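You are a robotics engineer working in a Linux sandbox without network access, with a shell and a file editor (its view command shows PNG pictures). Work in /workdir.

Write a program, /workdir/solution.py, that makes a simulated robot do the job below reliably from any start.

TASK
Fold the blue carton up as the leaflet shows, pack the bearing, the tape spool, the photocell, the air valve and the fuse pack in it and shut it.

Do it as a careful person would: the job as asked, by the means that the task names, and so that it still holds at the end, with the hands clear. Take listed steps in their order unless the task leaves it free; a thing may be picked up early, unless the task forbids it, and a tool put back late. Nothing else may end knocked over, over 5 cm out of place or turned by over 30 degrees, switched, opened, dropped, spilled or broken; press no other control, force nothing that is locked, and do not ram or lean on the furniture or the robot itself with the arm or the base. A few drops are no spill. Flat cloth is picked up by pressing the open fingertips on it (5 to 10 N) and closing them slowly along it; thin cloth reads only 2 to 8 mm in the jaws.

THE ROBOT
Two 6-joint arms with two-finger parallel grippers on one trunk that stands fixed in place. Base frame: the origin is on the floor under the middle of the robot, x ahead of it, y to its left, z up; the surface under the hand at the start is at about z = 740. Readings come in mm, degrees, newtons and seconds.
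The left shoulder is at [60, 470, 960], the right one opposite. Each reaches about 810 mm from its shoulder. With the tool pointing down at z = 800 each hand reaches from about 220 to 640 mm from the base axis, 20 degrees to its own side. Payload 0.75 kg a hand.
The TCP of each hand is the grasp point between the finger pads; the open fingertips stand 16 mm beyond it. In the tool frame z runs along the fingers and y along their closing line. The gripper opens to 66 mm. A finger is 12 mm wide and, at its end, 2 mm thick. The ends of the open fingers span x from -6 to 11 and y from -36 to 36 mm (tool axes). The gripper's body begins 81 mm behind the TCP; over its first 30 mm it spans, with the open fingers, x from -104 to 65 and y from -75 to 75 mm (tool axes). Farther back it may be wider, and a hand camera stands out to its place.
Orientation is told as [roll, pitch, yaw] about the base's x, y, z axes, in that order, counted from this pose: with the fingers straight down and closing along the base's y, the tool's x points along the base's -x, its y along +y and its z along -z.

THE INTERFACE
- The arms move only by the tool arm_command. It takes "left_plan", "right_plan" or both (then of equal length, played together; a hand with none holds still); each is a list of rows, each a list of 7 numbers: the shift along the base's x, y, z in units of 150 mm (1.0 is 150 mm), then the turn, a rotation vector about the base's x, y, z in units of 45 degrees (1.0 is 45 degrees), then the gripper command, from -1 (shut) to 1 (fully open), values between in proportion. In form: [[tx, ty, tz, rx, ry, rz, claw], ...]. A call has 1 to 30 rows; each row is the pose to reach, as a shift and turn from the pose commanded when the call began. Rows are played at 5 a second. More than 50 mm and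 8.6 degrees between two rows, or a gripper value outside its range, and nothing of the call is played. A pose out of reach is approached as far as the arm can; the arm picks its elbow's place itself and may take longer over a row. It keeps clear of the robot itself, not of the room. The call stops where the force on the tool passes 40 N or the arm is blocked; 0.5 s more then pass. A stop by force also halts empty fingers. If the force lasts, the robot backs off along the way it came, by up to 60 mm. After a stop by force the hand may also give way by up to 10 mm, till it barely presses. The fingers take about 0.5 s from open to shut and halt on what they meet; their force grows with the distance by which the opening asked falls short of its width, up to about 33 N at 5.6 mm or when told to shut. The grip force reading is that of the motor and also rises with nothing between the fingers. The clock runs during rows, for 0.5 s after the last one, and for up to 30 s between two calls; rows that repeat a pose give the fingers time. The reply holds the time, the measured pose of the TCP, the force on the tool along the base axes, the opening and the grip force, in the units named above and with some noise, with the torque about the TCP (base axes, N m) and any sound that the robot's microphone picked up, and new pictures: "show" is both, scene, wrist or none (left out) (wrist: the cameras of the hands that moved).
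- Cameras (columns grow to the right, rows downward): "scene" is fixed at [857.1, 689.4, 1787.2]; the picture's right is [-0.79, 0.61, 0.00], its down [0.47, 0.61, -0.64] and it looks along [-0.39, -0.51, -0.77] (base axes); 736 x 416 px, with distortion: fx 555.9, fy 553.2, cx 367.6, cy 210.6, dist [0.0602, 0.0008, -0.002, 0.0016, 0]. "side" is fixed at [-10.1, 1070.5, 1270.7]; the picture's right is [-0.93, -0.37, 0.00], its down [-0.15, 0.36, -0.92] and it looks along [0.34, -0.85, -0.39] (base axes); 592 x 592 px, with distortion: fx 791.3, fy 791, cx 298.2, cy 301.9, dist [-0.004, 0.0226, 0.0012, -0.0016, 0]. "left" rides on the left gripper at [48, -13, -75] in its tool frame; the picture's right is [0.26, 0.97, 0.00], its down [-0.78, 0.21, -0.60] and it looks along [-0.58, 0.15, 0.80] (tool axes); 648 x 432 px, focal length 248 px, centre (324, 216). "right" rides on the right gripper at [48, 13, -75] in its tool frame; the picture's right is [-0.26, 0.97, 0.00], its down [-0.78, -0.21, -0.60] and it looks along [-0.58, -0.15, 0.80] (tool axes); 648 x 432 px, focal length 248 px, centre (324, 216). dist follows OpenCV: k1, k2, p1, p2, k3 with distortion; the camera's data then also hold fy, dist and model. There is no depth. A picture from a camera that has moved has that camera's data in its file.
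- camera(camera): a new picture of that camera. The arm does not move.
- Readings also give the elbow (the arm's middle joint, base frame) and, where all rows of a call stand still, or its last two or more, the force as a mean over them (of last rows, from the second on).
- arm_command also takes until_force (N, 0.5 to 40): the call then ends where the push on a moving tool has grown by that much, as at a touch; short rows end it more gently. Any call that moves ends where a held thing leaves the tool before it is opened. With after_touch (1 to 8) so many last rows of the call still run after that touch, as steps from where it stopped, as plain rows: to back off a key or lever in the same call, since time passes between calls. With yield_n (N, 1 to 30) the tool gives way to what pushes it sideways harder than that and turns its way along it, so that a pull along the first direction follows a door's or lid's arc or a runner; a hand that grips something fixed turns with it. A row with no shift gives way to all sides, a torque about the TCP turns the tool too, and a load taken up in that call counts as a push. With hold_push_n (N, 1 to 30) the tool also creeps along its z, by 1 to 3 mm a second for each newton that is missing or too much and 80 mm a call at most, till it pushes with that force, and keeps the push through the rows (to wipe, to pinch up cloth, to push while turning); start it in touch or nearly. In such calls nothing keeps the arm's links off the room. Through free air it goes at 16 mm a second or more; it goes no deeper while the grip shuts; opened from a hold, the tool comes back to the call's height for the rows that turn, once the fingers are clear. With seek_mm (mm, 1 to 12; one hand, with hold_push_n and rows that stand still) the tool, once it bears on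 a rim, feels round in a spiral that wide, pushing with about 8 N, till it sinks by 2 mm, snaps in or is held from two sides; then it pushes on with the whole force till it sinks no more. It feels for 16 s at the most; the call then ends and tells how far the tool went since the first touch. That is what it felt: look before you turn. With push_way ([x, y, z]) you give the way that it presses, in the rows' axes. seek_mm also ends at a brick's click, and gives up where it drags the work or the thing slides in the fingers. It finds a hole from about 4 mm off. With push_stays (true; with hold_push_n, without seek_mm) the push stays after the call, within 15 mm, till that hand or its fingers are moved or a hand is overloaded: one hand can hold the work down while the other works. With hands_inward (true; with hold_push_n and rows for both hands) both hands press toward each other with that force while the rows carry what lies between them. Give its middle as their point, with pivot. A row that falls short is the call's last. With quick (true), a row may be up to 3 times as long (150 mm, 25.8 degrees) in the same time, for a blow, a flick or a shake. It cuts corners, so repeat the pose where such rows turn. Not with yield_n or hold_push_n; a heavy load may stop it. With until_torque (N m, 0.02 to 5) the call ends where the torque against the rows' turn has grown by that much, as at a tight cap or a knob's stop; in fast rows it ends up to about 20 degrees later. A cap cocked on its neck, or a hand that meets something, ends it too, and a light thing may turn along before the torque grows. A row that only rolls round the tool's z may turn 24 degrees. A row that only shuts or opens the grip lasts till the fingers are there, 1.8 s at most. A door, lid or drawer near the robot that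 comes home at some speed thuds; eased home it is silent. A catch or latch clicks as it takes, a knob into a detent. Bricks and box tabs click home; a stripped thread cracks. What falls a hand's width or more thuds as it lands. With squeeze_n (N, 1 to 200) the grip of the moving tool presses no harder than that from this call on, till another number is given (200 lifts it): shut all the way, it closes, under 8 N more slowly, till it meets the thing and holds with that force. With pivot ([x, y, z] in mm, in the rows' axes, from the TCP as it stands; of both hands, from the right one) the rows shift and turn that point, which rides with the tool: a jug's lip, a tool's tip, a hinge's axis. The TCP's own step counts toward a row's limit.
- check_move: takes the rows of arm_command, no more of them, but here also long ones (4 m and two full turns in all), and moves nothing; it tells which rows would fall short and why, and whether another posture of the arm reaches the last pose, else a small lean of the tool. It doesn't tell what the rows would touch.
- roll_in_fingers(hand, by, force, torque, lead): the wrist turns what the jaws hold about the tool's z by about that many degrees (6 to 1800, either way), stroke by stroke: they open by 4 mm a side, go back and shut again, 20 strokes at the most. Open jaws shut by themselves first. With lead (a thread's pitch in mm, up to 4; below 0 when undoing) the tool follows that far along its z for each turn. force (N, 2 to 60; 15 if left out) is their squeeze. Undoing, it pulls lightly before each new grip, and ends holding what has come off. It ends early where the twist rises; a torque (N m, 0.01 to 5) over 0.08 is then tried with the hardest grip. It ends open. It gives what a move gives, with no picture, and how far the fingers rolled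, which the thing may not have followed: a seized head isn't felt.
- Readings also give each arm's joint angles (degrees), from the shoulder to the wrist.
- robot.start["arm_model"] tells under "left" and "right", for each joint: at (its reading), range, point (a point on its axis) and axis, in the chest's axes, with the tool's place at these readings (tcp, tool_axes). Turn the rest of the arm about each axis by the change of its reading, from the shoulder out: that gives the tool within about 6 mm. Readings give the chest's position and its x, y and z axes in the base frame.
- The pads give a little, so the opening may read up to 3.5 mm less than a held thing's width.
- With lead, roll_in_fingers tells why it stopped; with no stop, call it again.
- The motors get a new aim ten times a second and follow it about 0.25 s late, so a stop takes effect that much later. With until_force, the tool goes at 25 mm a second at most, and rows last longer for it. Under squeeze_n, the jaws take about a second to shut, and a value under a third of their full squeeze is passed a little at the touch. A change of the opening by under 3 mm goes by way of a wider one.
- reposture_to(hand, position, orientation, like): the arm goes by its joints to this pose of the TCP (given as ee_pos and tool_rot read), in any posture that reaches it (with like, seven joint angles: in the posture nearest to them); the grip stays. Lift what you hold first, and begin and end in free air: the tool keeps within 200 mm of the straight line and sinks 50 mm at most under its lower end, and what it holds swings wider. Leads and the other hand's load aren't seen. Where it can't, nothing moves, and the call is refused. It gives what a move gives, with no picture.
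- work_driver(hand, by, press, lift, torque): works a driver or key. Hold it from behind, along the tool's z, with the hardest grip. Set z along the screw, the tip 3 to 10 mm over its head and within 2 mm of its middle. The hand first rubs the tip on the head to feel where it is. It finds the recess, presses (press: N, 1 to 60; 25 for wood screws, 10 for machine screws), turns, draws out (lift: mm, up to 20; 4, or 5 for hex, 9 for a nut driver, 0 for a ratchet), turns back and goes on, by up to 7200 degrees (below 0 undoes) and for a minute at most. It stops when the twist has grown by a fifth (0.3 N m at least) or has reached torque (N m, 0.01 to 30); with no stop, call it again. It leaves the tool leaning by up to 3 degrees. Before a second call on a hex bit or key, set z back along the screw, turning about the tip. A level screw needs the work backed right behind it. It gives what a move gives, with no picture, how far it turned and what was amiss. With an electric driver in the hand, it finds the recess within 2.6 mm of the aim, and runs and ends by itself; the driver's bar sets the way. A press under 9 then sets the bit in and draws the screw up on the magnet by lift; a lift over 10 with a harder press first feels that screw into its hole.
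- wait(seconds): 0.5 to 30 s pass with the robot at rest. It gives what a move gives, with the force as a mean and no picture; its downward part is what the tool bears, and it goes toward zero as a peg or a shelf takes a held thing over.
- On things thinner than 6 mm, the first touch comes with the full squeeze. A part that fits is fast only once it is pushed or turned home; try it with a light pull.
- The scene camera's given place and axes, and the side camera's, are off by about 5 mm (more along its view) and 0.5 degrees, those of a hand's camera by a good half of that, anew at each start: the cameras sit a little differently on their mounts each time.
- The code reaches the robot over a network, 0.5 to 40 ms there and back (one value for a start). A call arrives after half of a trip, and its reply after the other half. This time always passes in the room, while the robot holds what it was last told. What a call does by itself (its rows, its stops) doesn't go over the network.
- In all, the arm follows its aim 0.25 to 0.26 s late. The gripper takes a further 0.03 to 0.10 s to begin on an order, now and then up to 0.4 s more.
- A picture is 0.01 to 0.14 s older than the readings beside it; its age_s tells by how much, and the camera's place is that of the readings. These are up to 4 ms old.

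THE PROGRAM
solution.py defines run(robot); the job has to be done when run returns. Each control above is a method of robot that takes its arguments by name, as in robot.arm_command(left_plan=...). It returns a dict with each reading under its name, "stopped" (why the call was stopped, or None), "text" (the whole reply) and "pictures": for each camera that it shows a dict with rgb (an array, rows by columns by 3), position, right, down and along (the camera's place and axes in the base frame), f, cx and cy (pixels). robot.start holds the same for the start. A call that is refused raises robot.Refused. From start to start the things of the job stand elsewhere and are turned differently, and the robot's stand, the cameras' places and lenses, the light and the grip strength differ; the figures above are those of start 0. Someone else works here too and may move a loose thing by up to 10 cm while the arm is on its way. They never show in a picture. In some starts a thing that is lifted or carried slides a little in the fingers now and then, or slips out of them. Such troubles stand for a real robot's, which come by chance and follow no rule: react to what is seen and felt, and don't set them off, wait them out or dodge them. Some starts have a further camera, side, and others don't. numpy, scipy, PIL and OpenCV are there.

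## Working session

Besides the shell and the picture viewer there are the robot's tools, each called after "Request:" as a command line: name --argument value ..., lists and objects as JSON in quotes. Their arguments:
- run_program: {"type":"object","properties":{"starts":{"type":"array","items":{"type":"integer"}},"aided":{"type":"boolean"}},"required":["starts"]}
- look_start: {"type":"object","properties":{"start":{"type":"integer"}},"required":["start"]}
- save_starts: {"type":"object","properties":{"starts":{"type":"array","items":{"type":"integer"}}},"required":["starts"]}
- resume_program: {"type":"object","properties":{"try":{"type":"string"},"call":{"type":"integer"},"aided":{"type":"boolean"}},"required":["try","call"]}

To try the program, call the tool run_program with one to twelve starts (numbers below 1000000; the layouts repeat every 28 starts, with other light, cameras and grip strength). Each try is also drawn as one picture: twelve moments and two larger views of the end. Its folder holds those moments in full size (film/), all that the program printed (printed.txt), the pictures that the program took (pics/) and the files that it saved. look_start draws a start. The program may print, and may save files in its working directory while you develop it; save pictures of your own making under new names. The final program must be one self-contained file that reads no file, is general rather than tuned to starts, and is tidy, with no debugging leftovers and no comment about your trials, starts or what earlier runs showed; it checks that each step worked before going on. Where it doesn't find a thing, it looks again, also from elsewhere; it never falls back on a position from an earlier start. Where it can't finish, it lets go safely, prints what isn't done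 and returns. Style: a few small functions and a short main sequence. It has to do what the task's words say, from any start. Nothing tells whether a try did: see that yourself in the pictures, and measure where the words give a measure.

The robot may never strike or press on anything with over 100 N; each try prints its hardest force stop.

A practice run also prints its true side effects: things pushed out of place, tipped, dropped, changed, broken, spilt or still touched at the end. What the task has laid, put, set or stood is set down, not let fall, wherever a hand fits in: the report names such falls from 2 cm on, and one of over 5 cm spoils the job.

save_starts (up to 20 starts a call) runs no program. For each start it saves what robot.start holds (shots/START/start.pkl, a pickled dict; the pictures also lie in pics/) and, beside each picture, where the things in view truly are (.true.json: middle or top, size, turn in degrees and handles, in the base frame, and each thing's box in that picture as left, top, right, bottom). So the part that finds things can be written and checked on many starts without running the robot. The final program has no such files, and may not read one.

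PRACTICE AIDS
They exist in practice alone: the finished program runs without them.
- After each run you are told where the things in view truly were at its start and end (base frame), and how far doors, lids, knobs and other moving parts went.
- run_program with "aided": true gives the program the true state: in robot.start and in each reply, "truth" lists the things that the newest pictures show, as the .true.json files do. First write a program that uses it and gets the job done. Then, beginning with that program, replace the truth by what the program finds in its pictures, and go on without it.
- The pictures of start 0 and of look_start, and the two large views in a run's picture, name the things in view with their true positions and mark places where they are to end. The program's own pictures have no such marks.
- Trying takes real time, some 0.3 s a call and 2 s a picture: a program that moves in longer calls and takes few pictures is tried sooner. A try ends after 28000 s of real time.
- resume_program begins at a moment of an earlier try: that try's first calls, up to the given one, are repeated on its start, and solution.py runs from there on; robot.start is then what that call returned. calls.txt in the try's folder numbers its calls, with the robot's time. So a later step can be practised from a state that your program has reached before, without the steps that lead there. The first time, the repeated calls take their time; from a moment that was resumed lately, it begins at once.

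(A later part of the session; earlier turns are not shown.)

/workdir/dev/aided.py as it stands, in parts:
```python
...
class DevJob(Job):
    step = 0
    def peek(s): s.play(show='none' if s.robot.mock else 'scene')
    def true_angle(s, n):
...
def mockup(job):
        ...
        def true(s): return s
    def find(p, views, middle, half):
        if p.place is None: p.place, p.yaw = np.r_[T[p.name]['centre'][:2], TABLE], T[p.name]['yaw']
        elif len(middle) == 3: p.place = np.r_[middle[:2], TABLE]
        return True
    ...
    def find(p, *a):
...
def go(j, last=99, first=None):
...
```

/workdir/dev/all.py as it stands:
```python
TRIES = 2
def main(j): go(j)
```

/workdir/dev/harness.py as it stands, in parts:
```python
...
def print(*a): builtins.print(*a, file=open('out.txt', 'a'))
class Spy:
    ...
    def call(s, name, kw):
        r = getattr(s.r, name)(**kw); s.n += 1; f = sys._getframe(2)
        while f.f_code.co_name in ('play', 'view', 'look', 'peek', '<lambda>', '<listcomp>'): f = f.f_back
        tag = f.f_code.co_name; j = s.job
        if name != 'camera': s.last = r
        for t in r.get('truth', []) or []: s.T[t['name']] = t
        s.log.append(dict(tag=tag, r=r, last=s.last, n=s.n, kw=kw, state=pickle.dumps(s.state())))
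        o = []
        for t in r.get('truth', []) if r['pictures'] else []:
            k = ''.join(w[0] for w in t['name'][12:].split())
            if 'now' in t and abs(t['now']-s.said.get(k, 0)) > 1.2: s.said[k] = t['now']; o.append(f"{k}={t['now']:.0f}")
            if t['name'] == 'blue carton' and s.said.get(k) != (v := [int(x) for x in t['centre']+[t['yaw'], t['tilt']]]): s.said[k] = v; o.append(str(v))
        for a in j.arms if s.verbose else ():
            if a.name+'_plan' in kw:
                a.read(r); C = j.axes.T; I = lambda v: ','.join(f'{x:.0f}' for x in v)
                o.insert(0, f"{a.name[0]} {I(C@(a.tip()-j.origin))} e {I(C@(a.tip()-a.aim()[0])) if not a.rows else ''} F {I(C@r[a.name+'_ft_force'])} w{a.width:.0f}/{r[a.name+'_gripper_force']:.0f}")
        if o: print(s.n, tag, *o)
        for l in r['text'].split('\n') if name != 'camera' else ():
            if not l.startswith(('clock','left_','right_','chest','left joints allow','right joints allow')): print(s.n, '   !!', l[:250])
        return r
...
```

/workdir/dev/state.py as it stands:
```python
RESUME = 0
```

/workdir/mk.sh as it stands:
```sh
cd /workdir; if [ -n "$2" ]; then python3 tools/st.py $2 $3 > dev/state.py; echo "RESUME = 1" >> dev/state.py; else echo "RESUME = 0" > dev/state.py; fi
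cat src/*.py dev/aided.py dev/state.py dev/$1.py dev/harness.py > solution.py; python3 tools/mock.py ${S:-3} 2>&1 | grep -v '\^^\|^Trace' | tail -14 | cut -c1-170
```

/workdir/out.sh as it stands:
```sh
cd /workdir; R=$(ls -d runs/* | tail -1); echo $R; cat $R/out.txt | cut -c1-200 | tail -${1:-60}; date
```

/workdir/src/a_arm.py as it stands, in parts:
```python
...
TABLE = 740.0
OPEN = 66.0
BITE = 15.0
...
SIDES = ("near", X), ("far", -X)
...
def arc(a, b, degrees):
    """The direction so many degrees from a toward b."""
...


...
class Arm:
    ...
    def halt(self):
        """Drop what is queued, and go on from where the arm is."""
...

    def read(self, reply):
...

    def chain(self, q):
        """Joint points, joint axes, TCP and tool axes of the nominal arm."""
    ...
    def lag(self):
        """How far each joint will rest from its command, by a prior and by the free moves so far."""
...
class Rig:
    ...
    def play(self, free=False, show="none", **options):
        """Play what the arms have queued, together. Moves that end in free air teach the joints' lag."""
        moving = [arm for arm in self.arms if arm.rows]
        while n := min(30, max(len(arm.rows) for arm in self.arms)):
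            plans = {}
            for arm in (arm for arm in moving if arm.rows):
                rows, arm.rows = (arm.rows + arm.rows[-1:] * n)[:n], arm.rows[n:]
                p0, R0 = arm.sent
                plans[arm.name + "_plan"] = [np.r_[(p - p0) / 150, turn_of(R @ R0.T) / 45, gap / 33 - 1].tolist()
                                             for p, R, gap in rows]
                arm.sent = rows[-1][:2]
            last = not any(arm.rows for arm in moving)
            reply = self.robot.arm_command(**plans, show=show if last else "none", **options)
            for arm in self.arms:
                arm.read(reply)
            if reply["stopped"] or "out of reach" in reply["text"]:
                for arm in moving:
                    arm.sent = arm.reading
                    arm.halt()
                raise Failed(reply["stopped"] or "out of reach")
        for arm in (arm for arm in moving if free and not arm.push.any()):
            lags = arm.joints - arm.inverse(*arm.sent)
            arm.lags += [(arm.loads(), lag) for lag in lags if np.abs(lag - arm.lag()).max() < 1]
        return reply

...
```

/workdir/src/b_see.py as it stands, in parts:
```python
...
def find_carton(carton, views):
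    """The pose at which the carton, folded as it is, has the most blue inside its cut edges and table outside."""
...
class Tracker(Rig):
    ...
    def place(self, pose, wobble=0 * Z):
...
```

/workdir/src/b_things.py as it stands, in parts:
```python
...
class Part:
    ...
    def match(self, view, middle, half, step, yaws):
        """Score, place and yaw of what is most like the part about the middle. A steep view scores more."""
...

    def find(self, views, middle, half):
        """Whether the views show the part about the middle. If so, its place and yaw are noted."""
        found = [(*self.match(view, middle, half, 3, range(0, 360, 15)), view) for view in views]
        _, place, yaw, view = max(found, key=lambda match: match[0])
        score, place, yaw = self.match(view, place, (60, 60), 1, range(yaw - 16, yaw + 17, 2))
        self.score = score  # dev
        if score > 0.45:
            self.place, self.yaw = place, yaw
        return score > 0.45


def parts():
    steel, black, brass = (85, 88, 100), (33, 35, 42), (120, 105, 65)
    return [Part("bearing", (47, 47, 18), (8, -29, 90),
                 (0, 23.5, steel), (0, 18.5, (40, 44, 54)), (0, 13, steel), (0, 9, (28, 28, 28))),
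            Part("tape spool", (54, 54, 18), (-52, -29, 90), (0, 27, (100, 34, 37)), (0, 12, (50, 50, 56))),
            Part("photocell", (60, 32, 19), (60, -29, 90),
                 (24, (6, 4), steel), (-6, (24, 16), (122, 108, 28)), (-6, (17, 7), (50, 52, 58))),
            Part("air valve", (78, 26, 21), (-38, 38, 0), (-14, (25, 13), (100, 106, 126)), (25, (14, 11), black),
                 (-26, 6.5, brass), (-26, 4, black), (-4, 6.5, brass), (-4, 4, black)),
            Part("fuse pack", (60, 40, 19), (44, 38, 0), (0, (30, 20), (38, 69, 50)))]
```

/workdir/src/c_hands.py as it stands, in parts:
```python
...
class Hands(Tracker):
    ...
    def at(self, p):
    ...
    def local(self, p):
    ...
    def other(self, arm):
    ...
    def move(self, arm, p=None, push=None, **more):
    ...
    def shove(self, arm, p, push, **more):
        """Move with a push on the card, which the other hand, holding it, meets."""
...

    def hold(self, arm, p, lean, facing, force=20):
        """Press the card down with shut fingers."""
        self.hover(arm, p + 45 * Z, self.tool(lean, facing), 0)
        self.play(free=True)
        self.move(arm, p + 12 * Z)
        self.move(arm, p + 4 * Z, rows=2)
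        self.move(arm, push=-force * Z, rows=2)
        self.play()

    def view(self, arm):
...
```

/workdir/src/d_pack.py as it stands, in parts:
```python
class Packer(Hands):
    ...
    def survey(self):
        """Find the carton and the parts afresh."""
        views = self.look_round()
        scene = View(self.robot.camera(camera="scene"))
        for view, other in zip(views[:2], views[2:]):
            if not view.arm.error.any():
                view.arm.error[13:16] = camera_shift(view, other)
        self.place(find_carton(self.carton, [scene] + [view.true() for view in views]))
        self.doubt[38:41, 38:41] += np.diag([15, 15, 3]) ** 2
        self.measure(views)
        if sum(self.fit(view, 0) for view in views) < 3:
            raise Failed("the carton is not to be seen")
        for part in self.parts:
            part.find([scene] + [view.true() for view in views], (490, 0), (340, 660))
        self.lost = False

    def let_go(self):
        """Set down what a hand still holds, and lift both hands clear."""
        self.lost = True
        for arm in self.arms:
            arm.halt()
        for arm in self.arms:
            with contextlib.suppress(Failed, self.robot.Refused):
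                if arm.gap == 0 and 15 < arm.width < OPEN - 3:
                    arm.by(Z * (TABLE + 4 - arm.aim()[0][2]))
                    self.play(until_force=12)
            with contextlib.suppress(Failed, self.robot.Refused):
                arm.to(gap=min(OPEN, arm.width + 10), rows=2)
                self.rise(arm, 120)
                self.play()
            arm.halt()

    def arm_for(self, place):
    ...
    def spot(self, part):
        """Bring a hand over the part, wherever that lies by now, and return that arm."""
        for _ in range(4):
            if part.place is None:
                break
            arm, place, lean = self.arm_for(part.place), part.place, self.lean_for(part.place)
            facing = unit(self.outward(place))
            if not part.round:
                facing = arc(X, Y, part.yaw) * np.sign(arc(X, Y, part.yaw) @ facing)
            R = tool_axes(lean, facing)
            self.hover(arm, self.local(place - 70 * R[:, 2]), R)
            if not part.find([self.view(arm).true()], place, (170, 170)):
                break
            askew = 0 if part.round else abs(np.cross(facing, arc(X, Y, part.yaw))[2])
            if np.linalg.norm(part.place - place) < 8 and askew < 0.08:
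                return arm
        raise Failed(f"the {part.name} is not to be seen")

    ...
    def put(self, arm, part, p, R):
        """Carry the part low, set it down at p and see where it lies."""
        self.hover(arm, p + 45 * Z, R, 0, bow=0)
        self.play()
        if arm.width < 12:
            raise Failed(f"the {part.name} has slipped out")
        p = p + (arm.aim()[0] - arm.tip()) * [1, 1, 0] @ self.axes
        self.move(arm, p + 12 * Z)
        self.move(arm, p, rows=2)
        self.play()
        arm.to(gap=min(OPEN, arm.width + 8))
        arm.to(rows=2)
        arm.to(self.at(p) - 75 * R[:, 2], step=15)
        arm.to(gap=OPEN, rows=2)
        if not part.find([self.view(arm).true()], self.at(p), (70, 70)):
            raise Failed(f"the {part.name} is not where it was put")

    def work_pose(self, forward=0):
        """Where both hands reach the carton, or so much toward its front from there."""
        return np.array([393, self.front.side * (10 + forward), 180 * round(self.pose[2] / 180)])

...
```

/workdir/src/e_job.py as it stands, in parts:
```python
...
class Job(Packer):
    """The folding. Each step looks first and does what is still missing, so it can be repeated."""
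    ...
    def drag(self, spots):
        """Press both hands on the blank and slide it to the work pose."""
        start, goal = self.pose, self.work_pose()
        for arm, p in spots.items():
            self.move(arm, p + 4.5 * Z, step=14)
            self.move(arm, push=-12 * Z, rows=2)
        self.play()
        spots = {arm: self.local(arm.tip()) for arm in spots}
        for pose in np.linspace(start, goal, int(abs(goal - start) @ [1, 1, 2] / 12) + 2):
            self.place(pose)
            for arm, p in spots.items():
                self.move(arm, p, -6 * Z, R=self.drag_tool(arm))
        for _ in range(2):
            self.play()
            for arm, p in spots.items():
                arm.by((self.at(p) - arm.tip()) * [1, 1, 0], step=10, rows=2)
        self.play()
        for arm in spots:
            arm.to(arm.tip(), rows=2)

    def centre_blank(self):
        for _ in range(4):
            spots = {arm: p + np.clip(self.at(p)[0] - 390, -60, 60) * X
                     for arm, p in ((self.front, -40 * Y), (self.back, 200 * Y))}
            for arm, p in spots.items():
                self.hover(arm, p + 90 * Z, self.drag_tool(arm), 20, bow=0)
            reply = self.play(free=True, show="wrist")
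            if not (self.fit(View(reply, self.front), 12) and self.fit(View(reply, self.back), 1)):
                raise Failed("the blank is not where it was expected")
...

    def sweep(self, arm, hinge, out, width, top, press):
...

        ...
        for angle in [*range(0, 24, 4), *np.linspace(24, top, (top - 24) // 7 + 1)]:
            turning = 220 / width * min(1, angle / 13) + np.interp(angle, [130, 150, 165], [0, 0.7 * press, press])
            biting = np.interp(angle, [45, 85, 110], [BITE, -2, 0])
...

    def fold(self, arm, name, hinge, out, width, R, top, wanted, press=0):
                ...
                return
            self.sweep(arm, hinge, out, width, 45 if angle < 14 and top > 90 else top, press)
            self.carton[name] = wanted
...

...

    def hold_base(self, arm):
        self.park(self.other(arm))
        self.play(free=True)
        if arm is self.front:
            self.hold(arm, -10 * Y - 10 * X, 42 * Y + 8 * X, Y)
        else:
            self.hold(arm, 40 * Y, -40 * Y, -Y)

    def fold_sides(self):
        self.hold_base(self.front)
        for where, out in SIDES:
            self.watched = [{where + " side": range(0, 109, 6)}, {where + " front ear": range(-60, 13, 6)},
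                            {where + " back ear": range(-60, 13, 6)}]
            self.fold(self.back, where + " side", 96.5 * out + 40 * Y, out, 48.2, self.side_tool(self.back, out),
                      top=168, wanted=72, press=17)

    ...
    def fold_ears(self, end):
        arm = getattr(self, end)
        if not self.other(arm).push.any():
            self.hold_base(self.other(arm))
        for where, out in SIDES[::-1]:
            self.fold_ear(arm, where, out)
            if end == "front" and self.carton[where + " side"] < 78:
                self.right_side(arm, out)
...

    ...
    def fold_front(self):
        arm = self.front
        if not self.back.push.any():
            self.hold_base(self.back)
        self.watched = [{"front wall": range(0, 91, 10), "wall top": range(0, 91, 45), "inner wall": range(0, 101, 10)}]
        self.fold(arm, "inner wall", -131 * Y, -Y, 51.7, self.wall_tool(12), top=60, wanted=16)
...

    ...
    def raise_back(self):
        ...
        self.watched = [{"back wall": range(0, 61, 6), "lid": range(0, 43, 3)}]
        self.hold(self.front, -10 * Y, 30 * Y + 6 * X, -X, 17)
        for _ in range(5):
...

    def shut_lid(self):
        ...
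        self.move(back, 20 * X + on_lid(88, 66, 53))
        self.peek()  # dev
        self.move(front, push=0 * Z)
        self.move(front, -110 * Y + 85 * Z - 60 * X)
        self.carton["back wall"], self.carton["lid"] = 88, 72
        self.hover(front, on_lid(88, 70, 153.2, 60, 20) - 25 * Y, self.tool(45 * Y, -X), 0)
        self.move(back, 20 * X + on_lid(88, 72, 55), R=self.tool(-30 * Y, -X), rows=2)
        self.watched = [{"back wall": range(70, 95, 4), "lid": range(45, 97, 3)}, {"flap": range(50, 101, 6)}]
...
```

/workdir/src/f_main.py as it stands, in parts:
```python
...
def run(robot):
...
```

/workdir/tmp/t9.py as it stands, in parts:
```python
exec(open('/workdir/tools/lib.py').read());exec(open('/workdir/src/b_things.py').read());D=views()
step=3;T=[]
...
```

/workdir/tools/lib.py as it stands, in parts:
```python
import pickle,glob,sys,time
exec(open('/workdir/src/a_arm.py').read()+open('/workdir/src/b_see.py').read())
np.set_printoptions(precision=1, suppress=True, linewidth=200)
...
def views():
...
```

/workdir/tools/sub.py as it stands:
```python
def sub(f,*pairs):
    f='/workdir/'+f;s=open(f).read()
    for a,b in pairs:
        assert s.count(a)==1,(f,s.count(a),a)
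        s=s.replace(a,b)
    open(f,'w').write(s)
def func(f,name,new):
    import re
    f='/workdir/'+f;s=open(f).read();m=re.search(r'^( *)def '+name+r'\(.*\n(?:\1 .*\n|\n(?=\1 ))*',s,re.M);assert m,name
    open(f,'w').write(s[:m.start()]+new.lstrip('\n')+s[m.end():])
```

```bash
cd /workdir; grep -v " fit \|look_round" runs/048_start3/out.txt | cut -c1-170 | head -42; grep -v " fit \|look_round\|FIND" runs/048_start0/out.txt | cut -c1-150 | sed -n 1,34p
```

```text
0 STEP 0 clear room for the blank 0.0
8 FIND bearing True 0.87 376,363 err 2,3 yaw -0 z [740.0, 758.0] 0
8 FIND tape spool True 0.94 533,287 err 4,5 yaw -0 z [740.0, 758.0] 0
8 FIND photocell True 0.87 271,238 err 5,3 yaw 2 z [740.0, 759.0] 0
8 FIND air valve True 0.65 475,-364 err 7,4 yaw 3 z [740.0, 761.0] 0
8 FIND fuse pack True 0.74 308,-401 err 9,6 yaw 1 z [740.0, 759.0] 0
9 spot r -119,375,71 e 1,-0,1 F 6,3,1 w66/0
9 FIND air valve True 0.73 476,-366 err 8,2 yaw 1 z [740.0, 761.0] 0
10 pick r -121,379,3 e -0,2,-1 F 1,0,4 w25/33
11 put r -142,394,48 e 0,-0,-1 F 8,2,0 w25/33
12 put r -142,395,3 e 0,1,-1 F -2,-1,2 w25/33
13 put r -142,396,80 e 1,2,1 F 1,0,-5 w66/0
13 FIND air valve True 0.71 495,-386 err 8,3 yaw 2 z [740.0, 761.0] 0
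13 STEP 1 bring the blank within reach 55.9
14 centre_blank r -13,200,90 e -1,-0,-0 F -6,-6,-2 w20/0 l 16,-41,90 e -1,-1,0 F 6,-5,2 w20/0
14 FIT l ok (170, 160) pose 403,24,173 err 7,4,-0 wob -0,-0,0
14 FIT r ok (119, 114) pose 403,23,173 err 7,3,-0 wob 0,0,0
15 drag r -11,201,4 e 1,1,-1 F 3,2,19 w20/0 l 15,-41,4 e -2,-1,-0 F -1,0,18 w20/1
16 drag r -6,193,4 e 5,-8,0 F 9,2,10 w20/0 l 4,-50,5 e -12,-9,0 F 1,-6,8 w20/0
17 drag r -12,200,4 e 5,-9,0 F 1,-3,6 w20/0 l 12,-41,5 e -15,-9,0 F -1,-6,10 w20/0
18 drag r -13,203,4 e 3,-6,0 F -4,-5,2 w20/0 l 20,-37,5 e -11,-5,1 F -7,3,2 w20/0
19 centre_blank r 3,200,90 e -0,-0,-0 F -6,-5,-4 w20/0 l 3,-39,87 e -0,1,-3 F -2,2,-5 w20/0 [389, 7, 742, 178, 0]
19 FIT l ok (137, 128) pose 395,10,179 err 6,3,1 wob -0,-0,0
19 FIT r ok (131, 89) pose 396,9,179 err 7,2,1 wob -0,0,0
19 STEP 2 fold the sides up 67.7
20 hold_base r 1,329,131 e 1,-1,1 F -1,-0,2 w66/0
21 hold l -9,-11,45 e 1,-1,0 F 6,-6,2 w0/25
22 hold l -9,-11,4 e 1,-1,-0 F 8,-9,27 w0/25
23 fold r 151,40,72 e 0,0,0 F 3,6,2 w66/0 [389, 6, 741, 178, 0]
23 FIT r ok (140, 140) pose 396,9,179 err 7,3,1 wob -0,0,0 ns 1/0 nfe -1/0 nbe 0/0
24 sweep r 152,43,1 e 1,3,0 F 3,6,15 w66/0
25 sweep r 144,42,2 e -1,2,0 F 20,9,5 w66/0 l -9,-10,4 e 1,-1,-0 F -2,-6,26 w0/25
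26 sweep r 132,46,29 e 1,5,-7 F 15,2,-1 w66/0 l -12,-10,4 e -2,-0,-0 F -2,-4,23 w0/24
27 fold r 150,39,73 e -1,-1,1 F 1,4,0 w66/0 l -12,-10,4 e -2,-0,-0 F 4,-5,25 w0/25 [393, 5, 741, -180, 0] rs=12
27 FIT r ok (140, 136) pose 398,9,180 err 5,4,-0 wob -0,0,0 ns 13/12 nfe -1/0 nbe 0/0
28 sweep r 150,41,1 e -1,1,0 F 2,2,16 w66/0
29 sweep r 141,42,2 e -3,2,0 F 17,6,4 w66/0 l -9,-10,3 e -2,-0,-0 F -8,1,22 w0/25
30 sweep r 106,52,33 e -23,11,-2 F 5,-1,-5 w66/0 l -9,-10,4 e -2,-0,-0 F -3,-2,22 w0/25
31 fold r 150,40,72 e -0,0,-0 F 2,5,0 w66/0 l -9,-10,4 e -2,-0,-0 F 0,-1,23 w0/25 rs=36
31 FIT r ok (143, 142) pose 399,9,180 err 6,4,0 wob -0,0,0 ns 36/36 nfe -1/0 nbe 0/0
32 sweep r 150,41,2 e -0,1,1 F 2,4,14 w66/0
33 sweep r 112,51,4 e -32,11,2 F 7,5,3 w66/0 l -9,-10,4 e -3,-0,-0 F -10,-0,24 w0/25
0 STEP 0 clear room for the blank 0.0
9 spot l 207,-127,72 e -1,-0,2 F 0,1,4 w66/0
10 spot l 212,-116,70 e 2,-1,0 F 5,-3,1 w66/0
11 spot l 207,-126,70 e -0,1,0 F 6,-2,0 w66/0
12 spot l 211,-115,70 e 2,-1,0 F 4,-1,2 w66/0
Could not clear room for the blank: the photocell is not to be seen
13 let_go l 212,-116,118 e 0,-1,-2 F 0,0,-4 w66/0
14 let_go r 10,204,163 e 0,0,0 F -1,-4,1 w66/0
23 spot l 209,-128,71 e 0,-1,1 F -0,-1,2 w66/0
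24 spot l 209,-115,70 e -0,1,-0 F 6,-2,0 w66/0
25 spot l 206,-125,71 e -1,2,1 F 2,-1,2 w66/0
26 pick l 207,-128,3 e -0,-0,-0 F -0,-0,4 w31/33
27 put l 156,-300,49 e 2,0,1 F 7,1,1 w31/33
28 put l 152,-300,5 e -0,-0,1 F -1,-0,3 w31/33
29 put l 154,-300,78 e 1,-0,-1 F 0,0,-5 w66/0
29 STEP 1 bring the blank within reach 116.4
30 centre_blank r -24,198,93 e -0,-2,3 F -0,-2,3 w20/0 l 60,-40,91 e 0,-0,1 F 9,-3,0 w20/0
30 FIT l ok (220, 201) pose 456,33,153 err 4,0,-1 wob -0,-0,-0
30 FIT r ok (94, 94) pose 456,33,154 err 4,-0,-0 wob 0,0,-0
31 drag r -24,201,3 e 0,1,-1 F 1,0,16 w20/0 l 62,-39,4 e 2,1,-1 F 5,-2,18 w20/0
32 drag r -18,195,4 e 5,-5,0 F 9,3,12 w20/0 l 64,-38,5 e 1,2,1 F -1,3,-1 w20/0
33 drag r -20,196,4 e 9,-10,0 F 9,-0,8 w19/0 l 63,-38,5 e 2,2,1 F -2,7,-1 w20/0
34 drag r -24,200,4 e 8,-11,1 F 8,-1,9 w19/0 l 62,-39,5 e 2,3,1 F -3,8,0 w20/0
35 centre_blank r 1,198,88 e -2,-2,-2 F -5,-5,-4 w20/0 l 3,-41,90 e 0,-1,0 F 6,-7,0 w20/0 [433, 20, 742, 165, 0]
35 FIT l BAD (76, -49) pose 393,10,180 err -40,-10,15 wob -0,-0,0
Could not bring the blank within reach: the blank is not where it was expected
36 let_go l 2,-41,120 e -1,0,0 F -2,0,-4 w29/0
37 let_go r 0,198,119 e -1,-0,-1 F 0,-0,-4 w30/0
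46 centre_blank r -5,201,91 e -1,1,1 F -5,-7,-1 w20/0 l 58,-40,91 e 1,0,1 F 8,-4,1 w20/0
46 FIT l ok (226, 208) pose 437,20,165 err 4,-0,-0 wob -0,-0,-0
46 FIT r ok (111, 110) pose 437,19,165 err 4,-1,-0 wob -0,0,-0
47 drag r -5,202,3 e -0,2,-1 F -0,-1,11 w20/0 l 58,-40,4 e 1,-0,-1 F -0,-1,21 w20/0
48 drag r -4,202,4 e 1,0,1 F 6,4,2 w20/0 l 52,-45,5 e -6,-5,1 F -7,7,0 w20/0
49 drag r -4,202,3 e 2,0,0 F 7,5,10 w20/0 l 60,-39,5 e -5,-4,1 F -2,1,0 w20/0
```

```bash
cd /workdir && cat > lg.sh <<'E'
cd /workdir; grep -v " fit \|look_round\|FIND" runs/$1_start$2/out.txt | awk -v a=${3:-0} -v b=${4:-9999} '{if ($1+0>0) n=$1+0; if (n>=a && n<=b) print}' | cut -c1-${5:-150} | sed 's/-0\([, ]\)/0\1/g'
E
sh lg.sh 048 3 34 39; sh lg.sh 048 3 47 50;  echo; sh lg.sh 048 20 9 36 | tail -22; echo; sh lg.sh 048 23 20 40 | tail -16
```

```text
34 sweep r 60,42,26 e 6,2,14 F 1,1,5 w32/0 l -10,-10,5 e -4,0,1 F 0,0,-1 w0/25
34    !! stops so far: 1, the hardest at 40 N
34    !! stopped in row 28 (right hand): the force on the tool passed its limit at 40 N (the readings are from after the stop); the commanded pose is 
Could not fold the sides up: stopped in row 28 (right hand): the force on the tool passed its limit at 40 N (the readings are from after the stop); th
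35 let_go l -14,-5,130 e -3,5,10 F 0,1,-4 w9/0
35    !! stops so far: 1, the hardest at 40 N
36 let_go r 55,36,130 e -4,-6,9 F 0,0,-5 w42/0
36    !! stops so far: 1, the hardest at 40 N
37    !! stops so far: 1, the hardest at 40 N
38    !! stops so far: 1, the hardest at 40 N
39    !! stops so far: 1, the hardest at 40 N
47 hold l -10,-11,4 e 0,-1,0 F 0,-2,21 w0/26
47    !! stops so far: 1, the hardest at 40 N
48 fold r 151,40,72 e 0,0,0 F 5,5,2 w66/0 [436, 4, 741, 179, 0]
48    !! stops so far: 1, the hardest at 40 N
48 FIT r ok (209, 204) pose 441,7,179 err 5,3,0 wob 0,0,0 ns 80/79 nfe -10/-10 nbe 5/-10
Could not fold the sides up: out of reach
49 let_go l -9,-11,120 e 1,0,0 F 0,1,-5 w9/0
49    !! stops so far: 1, the hardest at 40 N
50 let_go r 87,41,119 e 0,0,-1 F 0,0,-4 w66/0
50    !! stops so far: 1, the hardest at 40 N
GAVE UP
clock 174.8

20 hold_base l 0,330,130 e 0,0,0 F 1,1,2 w66/0
21 hold r -9,-11,45 e 1,-1,0 F 6,-4,3 w0/16
22 hold r -10,-10,6 e 0,0,2 F 5,-5,24 w0/17
23 fold l 149,40,73 e -2,0,1 F 2,3,2 w66/0 [395, -7, 741, 0, 0]
23 FIT l ok (141, 139) pose 394,-9,0 err -1,-2,0 wob 0,0,0 ns 3/0 nfe -2/0 nbe 0/0
24 sweep l 150,41,1 e 0,1,0 F 2,5,16 w66/0
25 sweep r -11,-9,6 e -1,1,2 F 0,-7,26 w0/16 l 144,43,1 e -1,3,0 F 16,9,6 w66/0
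26 sweep r -12,-7,7 e -3,2,2 F -3,2,0 w0/0 l 138,45,17 e 7,4,-18 F 0,-3,2 w66/0
26    !! stops so far: 1, the hardest at 40 N
26    !! stopped in row 9 (right hand): the force on the tool passed its limit at 40 N (the readings are from after the stop); the commanded pose is n
Could not fold the sides up: stopped in row 9 (right hand): the force on the tool passed its limit at 40 N (the readings are from after the stop); the
27 let_go l 136,44,122 e -2,-2,2 F -1,-1,-5 w66/0
27    !! stops so far: 1, the hardest at 40 N
28 let_go r -17,-4,129 e -5,3,9 F -1,1,-4 w10/0
28    !! stops so far: 1, the hardest at 40 N
29    !! stops so far: 1, the hardest at 40 N
30    !! stops so far: 1, the hardest at 40 N
31    !! stops so far: 1, the hardest at 40 N
32    !! stops so far: 1, the hardest at 40 N
33    !! stops so far: 1, the hardest at 40 N
34    !! stops so far: 1, the hardest at 40 N
35    !! stops so far: 1, the hardest at 40 N

31 sweep r 130,49,21 e 1,7,-8 F 12,0,-4 w66/0 l -13,-8,4 e -4,1,0 F -7,0,18 w0/19
32 fold r 150,41,71 e -1,1,-1 F 4,7,2 w66/0 l -13,-9,4 e -4,0,0 F -1,-1,21 w0/19 [400, 13, 741, -179, 0] rs=13
32 FIT r ok (140, 136) pose 400,10,181 err 0,-3,0 wob -1,0,0 ns 15/13 nfe -1/0 nbe 0/0
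33 sweep r 152,42,-5 e 1,2,-6 F 1,-3,3 w66/0
34 sweep r 139,47,-7 e -6,7,-1 F 19,11,4 w66/0 l -10,-9,4 e -4,0,0 F -4,-5,21 w0/19
35 sweep r 66,43,24 e 12,3,18 F 2,5,6 w34/0 l -10,-9,5 e -5,0,1 F 3,-2,7 w0/18
35    !! stops so far: 1, the hardest at 40 N
35    !! stopped in row 26 (right hand): the force on the tool passed its limit at 40 N (the readings are from after the stop); the commanded pose is 
Could not fold the sides up: stopped in row 26 (right hand): the force on the tool passed its limit at 40 N (the readings are from after the stop); th
36 let_go l -14,-4,130 e -4,5,10 F 2,0,-5 w10/0
36    !! stops so far: 1, the hardest at 40 N
37 let_go r 62,38,128 e -1,-5,8 F 2,0,-5 w43/0
37    !! stops so far: 1, the hardest at 40 N
38    !! stops so far: 1, the hardest at 40 N
39    !! stops so far: 1, the hardest at 40 N
40    !! stops so far: 1, the hardest at 40 N
```

```bash
cd /workdir && sed -i "s/'chest','left joints allow'/'chest','stops so far','left joints allow'/" dev/harness.py && sed -i 's/look_round\\|FIND/look_round\\|so far\\|FIND/' lg.sh && sh lg.sh 048 20 37 44; python3 - <<'E'
import pickle
L=pickle.load(open('/workdir/runs/048_start20/log.pkl','rb'))
print(L[26]['r']['text'])
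import numpy as np
np.set_printoptions(precision=1,suppress=True,linewidth=150)
for n in (22,25,26): print(np.array(L[n]['kw']['right_plan'])[[0,1,2,3,-2,-1]]*[150,150,150,45,45,45,1])
for n in (21,22,25): print(L[n]['r']['right_joint angles'],L[n]['r']['right_ft_force'],L[n]['r']['right_moment'])
E
```

```text
37 hold_base l 0,330,131 e 0,0,1 F 0,0,4 w66/0
38 hold r -10,-10,45 e 0,0,0 F 5,-6,3 w0/18
39 hold r -9,-10,5 e 1,0,1 F 6,-8,25 w0/17
40 fold l 151,40,71 e 0,0,-1 F 3,6,1 w66/0 [402, -4, 741, -2, 0]
40 FIT l ok (141, 140) pose 401,-4,-2 err -1,0,0 wob 0,0,0 ns 2/0 nfe -1/0 nbe 0/0
41 sweep l 151,39,1 e 0,-1,0 F 2,2,15 w66/0
42 sweep r -9,-10,5 e 0,0,1 F -4,-5,25 w0/18 l 144,42,2 e -1,2,0 F 17,3,5 w66/0
43 sweep r -10,-8,7 e -1,2,2 F -2,2,0 w0/0 l 138,43,21 e 8,2,-15 F 0,-2,4 w66/0
43    !! stopped in row 9 (right hand): the force on the tool passed its limit at 40 N (the readings are from after the stop); the commanded pose is n
Could not fold the sides up: stopped in row 9 (right hand): the force on the tool passed its limit at 40 N (the readings are from after the stop); the
44 let_go l 135,42,123 e -3,-1,3 F 0,-1,-5 w66/0
clock: 83.2
left_ee_pos: [284.1, 26.6, 779.7]
left_tool_rot: [12.0, -21.4, -98.5]
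left_ft_force: [0.0, -2.7, 1.9]
left_moment: [0.25, 0.0, -0.06]
left_gripper_width: 66.0
left_gripper_force: 0.0
left_joint angles: [62.2, 32.3, 0.0, 104.9, 7.7, 18.7, -40.8]
left_elbow: [158.0, 283.8, 1181.9]
right_ee_pos: [406.8, -19.3, 761.2]
right_tool_rot: [13.0, -40.5, 79.2]
right_ft_force: [2.8, 2.1, 0.4]
right_moment: [-0.01, 0.09, 0.16]
right_gripper_width: 0.0
right_gripper_force: 0.1
right_joint angles: [40.9, 48.9, 0.0, 83.7, 61.8, 40.2, -90.0]
right_elbow: [260.0, -296.2, 1112.0]
left joints allow a turn about the tool's z of: [130.0, -210.0]
right joints allow a turn about the tool's z of: [260.0, -80.0]
chest position: [0.1, 0.2, 959.9]
chest axes: [[1.0, 0.0, 0.0], [0.0, 1.0, 0.0], [0.0, 0.0, 1.0]]
stops so far: 1, the hardest at 40 N
stopped in row 9 (right hand): the force on the tool passed its limit at 40 N (the readings are from after the stop); the commanded pose is now the measured one
[[  0.1   0.3 -16.8   0.    0.   -0.   -1. ]
 [ -0.1   0.5 -33.3   0.    0.    0.   -1. ]
 [ -0.1   0.6 -37.3   0.    0.    0.   -1. ]
 [ -0.1   0.6 -41.3   0.    0.    0.   -1. ]
 [ -5.6  -5.4 -56.5  -1.5   0.9   0.5  -1. ]
 [-11.3 -11.7 -71.3  -3.    1.7   0.9  -1. ]]
[[ -4.9   2.5  -0.8  -0.1   0.2   0.5  -1. ]
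 [ -9.9   5.   -1.7  -0.2   0.5   1.1  -1. ]
 [-14.8   7.4  -2.5  -0.3   0.7   1.6  -1. ]
 [-19.8   9.7  -3.3  -0.4   0.9   2.1  -1. ]
 [-24.8  12.   -4.1  -0.5   1.2   2.7  -1. ]
 [-24.8  12.   -4.1  -0.5   1.2   2.7  -1. ]]
[[-0.   0.   0.   0.  -0.   0.  -1. ]
 [-0.1  0.  -0.  -0.   0.   0.  -1. ]
 [-0.4  0.2 -0.1 -0.   0.   0.  -1. ]
 [-0.9  0.4 -0.1 -0.   0.   0.1 -1. ]
 [ 0.6 -0.3  0.1  0.  -0.  -0.1 -1. ]
 [ 1.9 -0.9  0.3  0.  -0.1 -0.2 -1. ]]
[40.8, 43.6, 0.0, 85.0, 56.9, 43.0, -84.0] [-5.7, -4.4, 3.3] [-0.04, 0.02, 0.09]
[40.7, 48.9, 0.0, 84.0, 61.9, 40.9, -90.3] [-4.7, -4.7, 23.7] [-0.04, 0.07, 0.03]
[40.7, 49.0, 0.0, 83.8, 61.5, 40.9, -89.7] [0.4, -6.8, 26.4] [0.09, -0.12, -0.15]
```

```bash
cd /workdir && cat > dev/h1.py <<'E'
def main(j):
    arm, out, width, top = j.back, X, 48.2, 168
    edge = np.array([144.7, 40, 1.]); slack = j.local(arm.tip()) - edge
    def tip(angle):
        return (edge + slack * max(0, 1 - angle / 90) + width * (arc(out, Z, angle) - out)
                + np.interp(angle, [50, 90], [0, 1]) * (1.5 * arc(out, Z, angle - 90) - 4 * arc(out, Z, angle)))
    for angle in [*range(0, 24, 4), *range(24, 144, 7)]:
        turning = 220 / width * min(1, angle / 13)
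        biting = np.interp(angle, [45, 85, 110], [BITE, -2, 0])
        j.shove(arm, tip(angle), turning * arc(Z, -out, min(angle, 155)) - biting * arc(out, Z, angle), gap=np.interp(angle, [50, 100], [OPEN, 30]))
        if angle in (8, 16, 24, 31, 38, 45, 66, 94, 122, 136, 143): j.play(show='wrist')
    for f in (8, 12, 16, 20, 24):
        j.shove(arm, tip(150), f * arc(Z, -out, 150)); j.play(show='wrist')
E
S=20 sh mk.sh h1 048_start20 25
```

```text
ok 41 calls 14 s
```

Request:
resume_program --try "048_start20" --call 25 --aided true

```text
start 20: the program ran to its end; ended at 96 s after 16 calls; force stops 0; side effects: kit box is still touched; picture: runs/049_start20/film.png
truly, at the start (base frame, mm): blue carton middle [381.0, -75.0, 741.0], turned 8.0 degrees; bearing middle [306.0, 414.0, 749.0], turned -148.0 degrees; blue carton inside top [381.0, -74.0, 743.0], turned 8.0 degrees; tape spool middle [399.0, 374.0, 749.0], turned -29.0 degrees; photocell middle [542.0, 328.0, 749.0], turned -20.0 degrees; air valve middle [288.0, -320.0, 750.0], turned 106.0 degrees; fuse pack middle [400.0, -410.0, 749.0], turned -151.0 degrees; blue carton left side middle [262.0, -92.0, 741.0], turned to 0.0 degrees (shut 90.0, open 0.0); blue carton front wall middle [396.0, -180.0, 741.0], turned to -0.0 degrees (shut 90.0, open 0.0); blue carton left front ear middle [277.0, -199.0, 741.0], turned to -0.0 degrees (shut 90.0, open 0.0); blue carton wall top middle [400.0, -207.0, 741.0], turned to -0.0 degrees (shut 90.0, open 0.0); blue carton lid middle [352.0, 129.0, 741.0], turned to 0.0 degrees (shut 90.0, open 0.0); blue carton inner wall middle [404.0, -234.0, 741.0], turned to 0.0 degrees (shut 90.0, open 0.0); blue carton lid flap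 middle [338.0, 224.0, 741.0], turned to 0.0 degrees (shut 90.0, open 0.0); blue carton left lid wing middle [242.0, 116.0, 741.0], turned to 0.0 degrees (shut 90.0, open 0.0); blue carton back wall middle [366.0, 29.0, 741.0], turned to -0.0 degrees (shut 90.0, open 0.0)
truly, at the end (base frame, mm): blue carton middle [398.0, -6.0, 741.0], turned -2.0 degrees; bearing middle [306.0, 414.0, 749.0], turned -148.0 degrees; blue carton inside top [398.0, -5.0, 743.0], turned -2.0 degrees; tape spool middle [399.0, 374.0, 749.0], turned -29.0 degrees; photocell middle [542.0, 328.0, 749.0], turned -20.0 degrees; air valve middle [288.0, -320.0, 750.0], turned 106.0 degrees; fuse pack middle [400.0, -410.0, 749.0], turned -151.0 degrees; blue carton back wall middle [402.0, 99.0, 741.0], turned to 0.1 degrees (shut 90.0, open 0.0); blue carton front wall middle [395.0, -112.0, 742.0], turned to 0.0 degrees (shut 90.0, open 0.0); blue carton left back ear middle [282.0, 103.0, 746.0], turned to 0.2 degrees (shut 90.0, open 0.0); blue carton right side middle [519.0, -10.0, 742.0], turned to 0.2 degrees (shut 90.0, open 0.0); blue carton left side middle [278.0, -2.0, 746.0], turned to 10.6 degrees (shut 90.0, open 0.0); blue carton wall top middle [394.0, -139.0, 742.0], turned to -0.0 degrees (shut 90.0, open 0.0); blue carton right front ear middle [515.0, -118.0, 742.0], turned to 0.0 degrees (shut 90.0, open 0.0); blue carton lid middle [405.0, 200.0, 741.0], turned to -0.0 degrees (shut 90.0, open 0.0); blue carton inner wall middle [393.0, -166.0, 742.0], turned to -0.0 degrees (shut 90.0, open 0.0)
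truly, parts that move: blue carton left side turns from 90 (shut) to 0 (open) degrees: 0 at the start, 0 to 31.8 on the way, 10.6 at the end; blue carton front wall turns from 90 (shut) to 0 (open) degrees: -0 at the start, -0 to -0 on the way, 0 at the end; blue carton left front ear turns from 90 (shut) to 0 (open) degrees: -0 at the start, -0 to -0 on the way, 0 at the end; blue carton wall top turns from 90 (shut) to 0 (open) degrees: -0 at the start, -0 to -0 on the way, -0 at the end; blue carton lid turns from 90 (shut) to 0 (open) degrees: 0 at the start, 0 to 0 on the way, -0 at the end; blue carton inner wall turns from 90 (shut) to 0 (open) degrees: 0 at the start, 0 to 0 on the way, -0 at the end; blue carton lid flap turns from 90 (shut) to 0 (open) degrees: 0 at the start, 0 to 0.1 on the way, 0.1 at the end; blue carton left lid wing turns from 90 (shut) to 0 (open) degrees: 0 at the start, 0 to 0.3 on the way, 0.3 at the end
```

```bash
cd /workdir && sh out.sh 30
```

```text
runs/049_start20
26 main r -12,-9,6 e -2,1,2 F -6,-2,23 w0/17 l 142,45,6 e -2,3,-2 F 11,-4,-8 w66/0 [396, -7, 741, -1, 0] ls=5
27 main r -13,-9,6 e -3,1,2 F -7,-0,22 w0/17 l 140,46,11 e -2,4,-4 F 12,-1,-8 w66/0 [397, -7, 741, -1, 0] ls=12
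28 main r -13,-9,6 e -3,1,2 F -8,0,22 w0/17 l 138,48,14 e -2,6,-7 F 14,-2,-10 w66/0 [398, -6, 741, -2, 0] ls=15
29 main r -13,-8,6 e -4,1,2 F -7,1,21 w0/17 l 137,48,18 e -0,7,-8 F 13,-0,-7 w66/0 ls=20
30 main r -13,-8,6 e -4,1,2 F -3,-4,23 w0/17 l 134,48,23 e 0,7,-8 F 14,-0,-4 w66/0 ls=28
31 main r -13,-8,6 e -4,1,2 F -3,-2,22 w0/17 l 133,48,26 e 3,7,-9 F 13,1,-4 w66/0 ls=32
32 main r -13,-9,6 e -3,1,2 F -2,-2,23 w0/17 l 96,53,40 e -19,12,-3 F 0,-1,-5 w54/0 ls=11
33 main r -13,-9,6 e -3,1,2 F 2,-4,23 w0/17 l 81,47,47 e -14,7,2 F 3,5,2 w34/0
34 main r -13,-8,6 e -4,1,2 F -0,-3,23 w0/17 l 63,48,38 e -11,8,-2 F 5,5,1 w30/0
35 main r -13,-9,6 e -4,1,2 F 0,-2,24 w0/17 l 58,47,30 e -8,7,-3 F 5,6,2 w30/0
36 main r -13,-9,6 e -4,1,2 F 2,-2,24 w0/17 l 55,47,24 e -7,7,-4 F 3,4,3 w30/0
37 main r -13,-8,6 e -4,1,2 F -4,-1,24 w0/16 l 49,52,16 e -9,12,-8 F 4,5,2 w30/0
38 main r -13,-8,6 e -3,1,2 F 1,-3,24 w0/17 l 44,56,13 e -15,16,-11 F 2,4,3 w30/0
39 main r -13,-8,6 e -4,1,2 F -3,-1,24 w0/17 l 40,61,9 e -19,21,-16 F 5,5,2 w30/0
40 main r -13,-8,6 e -3,1,2 F -6,-1,24 w0/17 l 35,66,7 e -24,26,-17 F 3,3,2 w30/0
41 main r -13,-8,6 e -3,1,2 F -4,-3,24 w0/17 l 30,70,5 e -29,30,-19 F 1,1,2 w30/0
clock 96.2
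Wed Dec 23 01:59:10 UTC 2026
```

```bash
cd /workdir && python3 - <<'E'
exec(open('tools/sub.py').read())
sub('src/a_arm.py',('''                    arm.sent = arm.reading
                    arm.halt()
''','''                    arm.halt()
                    arm.sent = arm.chain(arm.q - arm.lag())[2:]
'''))
sub('src/b_things.py',('''(60, 32, 19), (60, -29, 90),
                 (24, (6, 4), steel), (-6, (24, 16), (122, 108, 28)), (-6, (17, 7), (50, 52, 58))),''','''(72, 32, 19), (60, -27, 90),
                 (30, (6, 4), steel), (0, (24, 16), (122, 108, 28)), (0, (17, 7), (50, 52, 58))),'''))
sub('src/c_hands.py',('force=20','force=16'))
sub('src/d_pack.py',('[393, self','[398, self'),('''        self.place(find_carton(self.carton, [scene] + [view.true() for view in views]))''','''        self.place(find_carton(self.carton, [scene] + [view.true() for view in views[4:8]]))'''))
sub('src/e_job.py',('-6 * Z, R=self.drag_tool','-11 * Z, R=self.drag_tool'),('(self.front, -40 * Y)','(self.front, -30 * Y)'),
('45 if angle < 14 and','45 if angle < 8 and'),('30 * Y + 6 * X, -X, 17)','30 * Y + 6 * X, -X)'),
('''    def hold_base(self, arm):
''','''    def hold_base(self, arm):
        if (abs(self.pose - self.work_pose()) > [16, 25, 6]).any():
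            self.centre_blank()
        if arm.push.any():
            return
'''),('''        if not self.other(arm).push.any():
            self.hold_base(self.other(arm))
        for where, out in SIDES[::-1]:
''','''        for where, out in SIDES[::-1]:
            self.hold_base(self.other(arm))
'''),('''        if not self.back.push.any():
            self.hold_base(self.back)
''','''        self.hold_base(self.back)
'''),('''        self.hold_base(self.front)
        for where, out in SIDES:
''','''        for where, out in SIDES:
            self.hold_base(self.front)
'''),(''' + np.interp(angle, [130, 150, 165], [0, 0.7 * press, press])''',''),
('''        self.play()
        self.shove(arm, tip(0.8 * top), -biting / 2 * arc(out, Z, top))
''','''        self.peek()
        for force in range(8, press + 1, 4):
            self.move(arm, push=force * arc(Z, -out, 155))
            self.peek()
        self.shove(arm, tip(0.8 * top), -biting / 2 * arc(out, Z, top))
'''),('top=168, wanted=72, press=17','top=152, wanted=68, press=20'))
sub('dev/aided.py',("else 'scene')","else 'wrist')"))
open('dev/all.py','w').write('TRIES = 3\ndef main(j): go(j)\n')
E
S=23 sh mk.sh all; cat > tmp/prof.py <<'E'
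import glob,pickle,cProfile,pstats
exec(''.join(open(f).read() for f in sorted(glob.glob('/workdir/src/*.py'))))
L=pickle.load(open('/workdir/runs/048_start3/log.pkl','rb'))
class Replay:
    def __init__(s,L): s.start=L[0]['r'];s.it=iter(L[1:])
    def __getattr__(s,k): return lambda **kw: next(s.it)['r']
j=Job(Replay(L));cProfile.run('j.survey()','/tmp/p');pstats.Stats('/tmp/p').sort_stats('cumtime').print_stats(12)
E
python3 tmp/prof.py | grep "^ *[0-9]" | cut -c1-110
```

```text
ok 143 calls 393 s
         1033699 function calls (1033601 primitive calls) in 29.311 seconds
        1    0.000    0.000   29.311   29.311 {built-in method builtins.exec}
        1    0.000    0.000   29.311   29.311 <string>:1(<module>)
        1    0.005    0.005   29.311   29.311 <string>:685(survey)
        5    0.001    0.000   22.607    4.521 <string>:557(find)
       60    0.052    0.001   22.607    0.377 <string>:547(match)
      867    0.161    0.000   20.860    0.024 <string>:522(likeness)
     1734   20.663    0.012   20.663    0.012 {matchTemplate}
    27/17    0.022    0.001    6.151    0.362 {built-in method builtins.sum}
        9    0.012    0.001    3.521    0.391 <string>:433(best_of)
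        1    0.000    0.000    3.326    3.326 <string>:438(find_carton)
       16    0.027    0.002    3.316    0.207 <string>:444(score)
       96    0.101    0.001    3.263    0.034 <string>:445(<genexpr>)
```

```bash
cd /workdir && python3 - <<'E'
exec(open('tools/sub.py').read())
sub('src/b_things.py',('''    def find(self, views, middle, half):
        """Whether the views show the part about the middle. If so, its place and yaw are noted."""
        found = [(*self.match(view, middle, half, 3, range(0, 360, 15)), view) for view in views]
''','''    def find(self, views):
        """Whether the views show the part. If so, its place and yaw are noted."""
        found = []
        for view in views:
            middle, half = (view.position, (260, 260)) if view.arm else ((490, 0), (340, 660))
            found.append((*self.match(view, middle, half, 3, range(0, 360, 20)), view))
'''))
sub('src/d_pack.py',(', (490, 0), (340, 660))',')'),(', place, (170, 170))',')'),(', self.at(p), (70, 70))',')'))
sub('dev/aided.py',('def find(p, views, middle, half)','def find(p, views)'),("elif len(middle) == 3: p.place = np.r_[middle[:2], TABLE]","elif (f := sys._getframe(1)).f_code.co_name == 'put': p.place = np.r_[job.at(f.f_locals['p'])[:2], TABLE]"))
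E
S=23 sh mk.sh all; python3 tmp/prof.py | grep "^ *[0-9]" | cut -c1-110 | head -1
```

```text
ok 143 calls 393 s
         1010654 function calls (1010556 primitive calls) in 13.190 seconds
```

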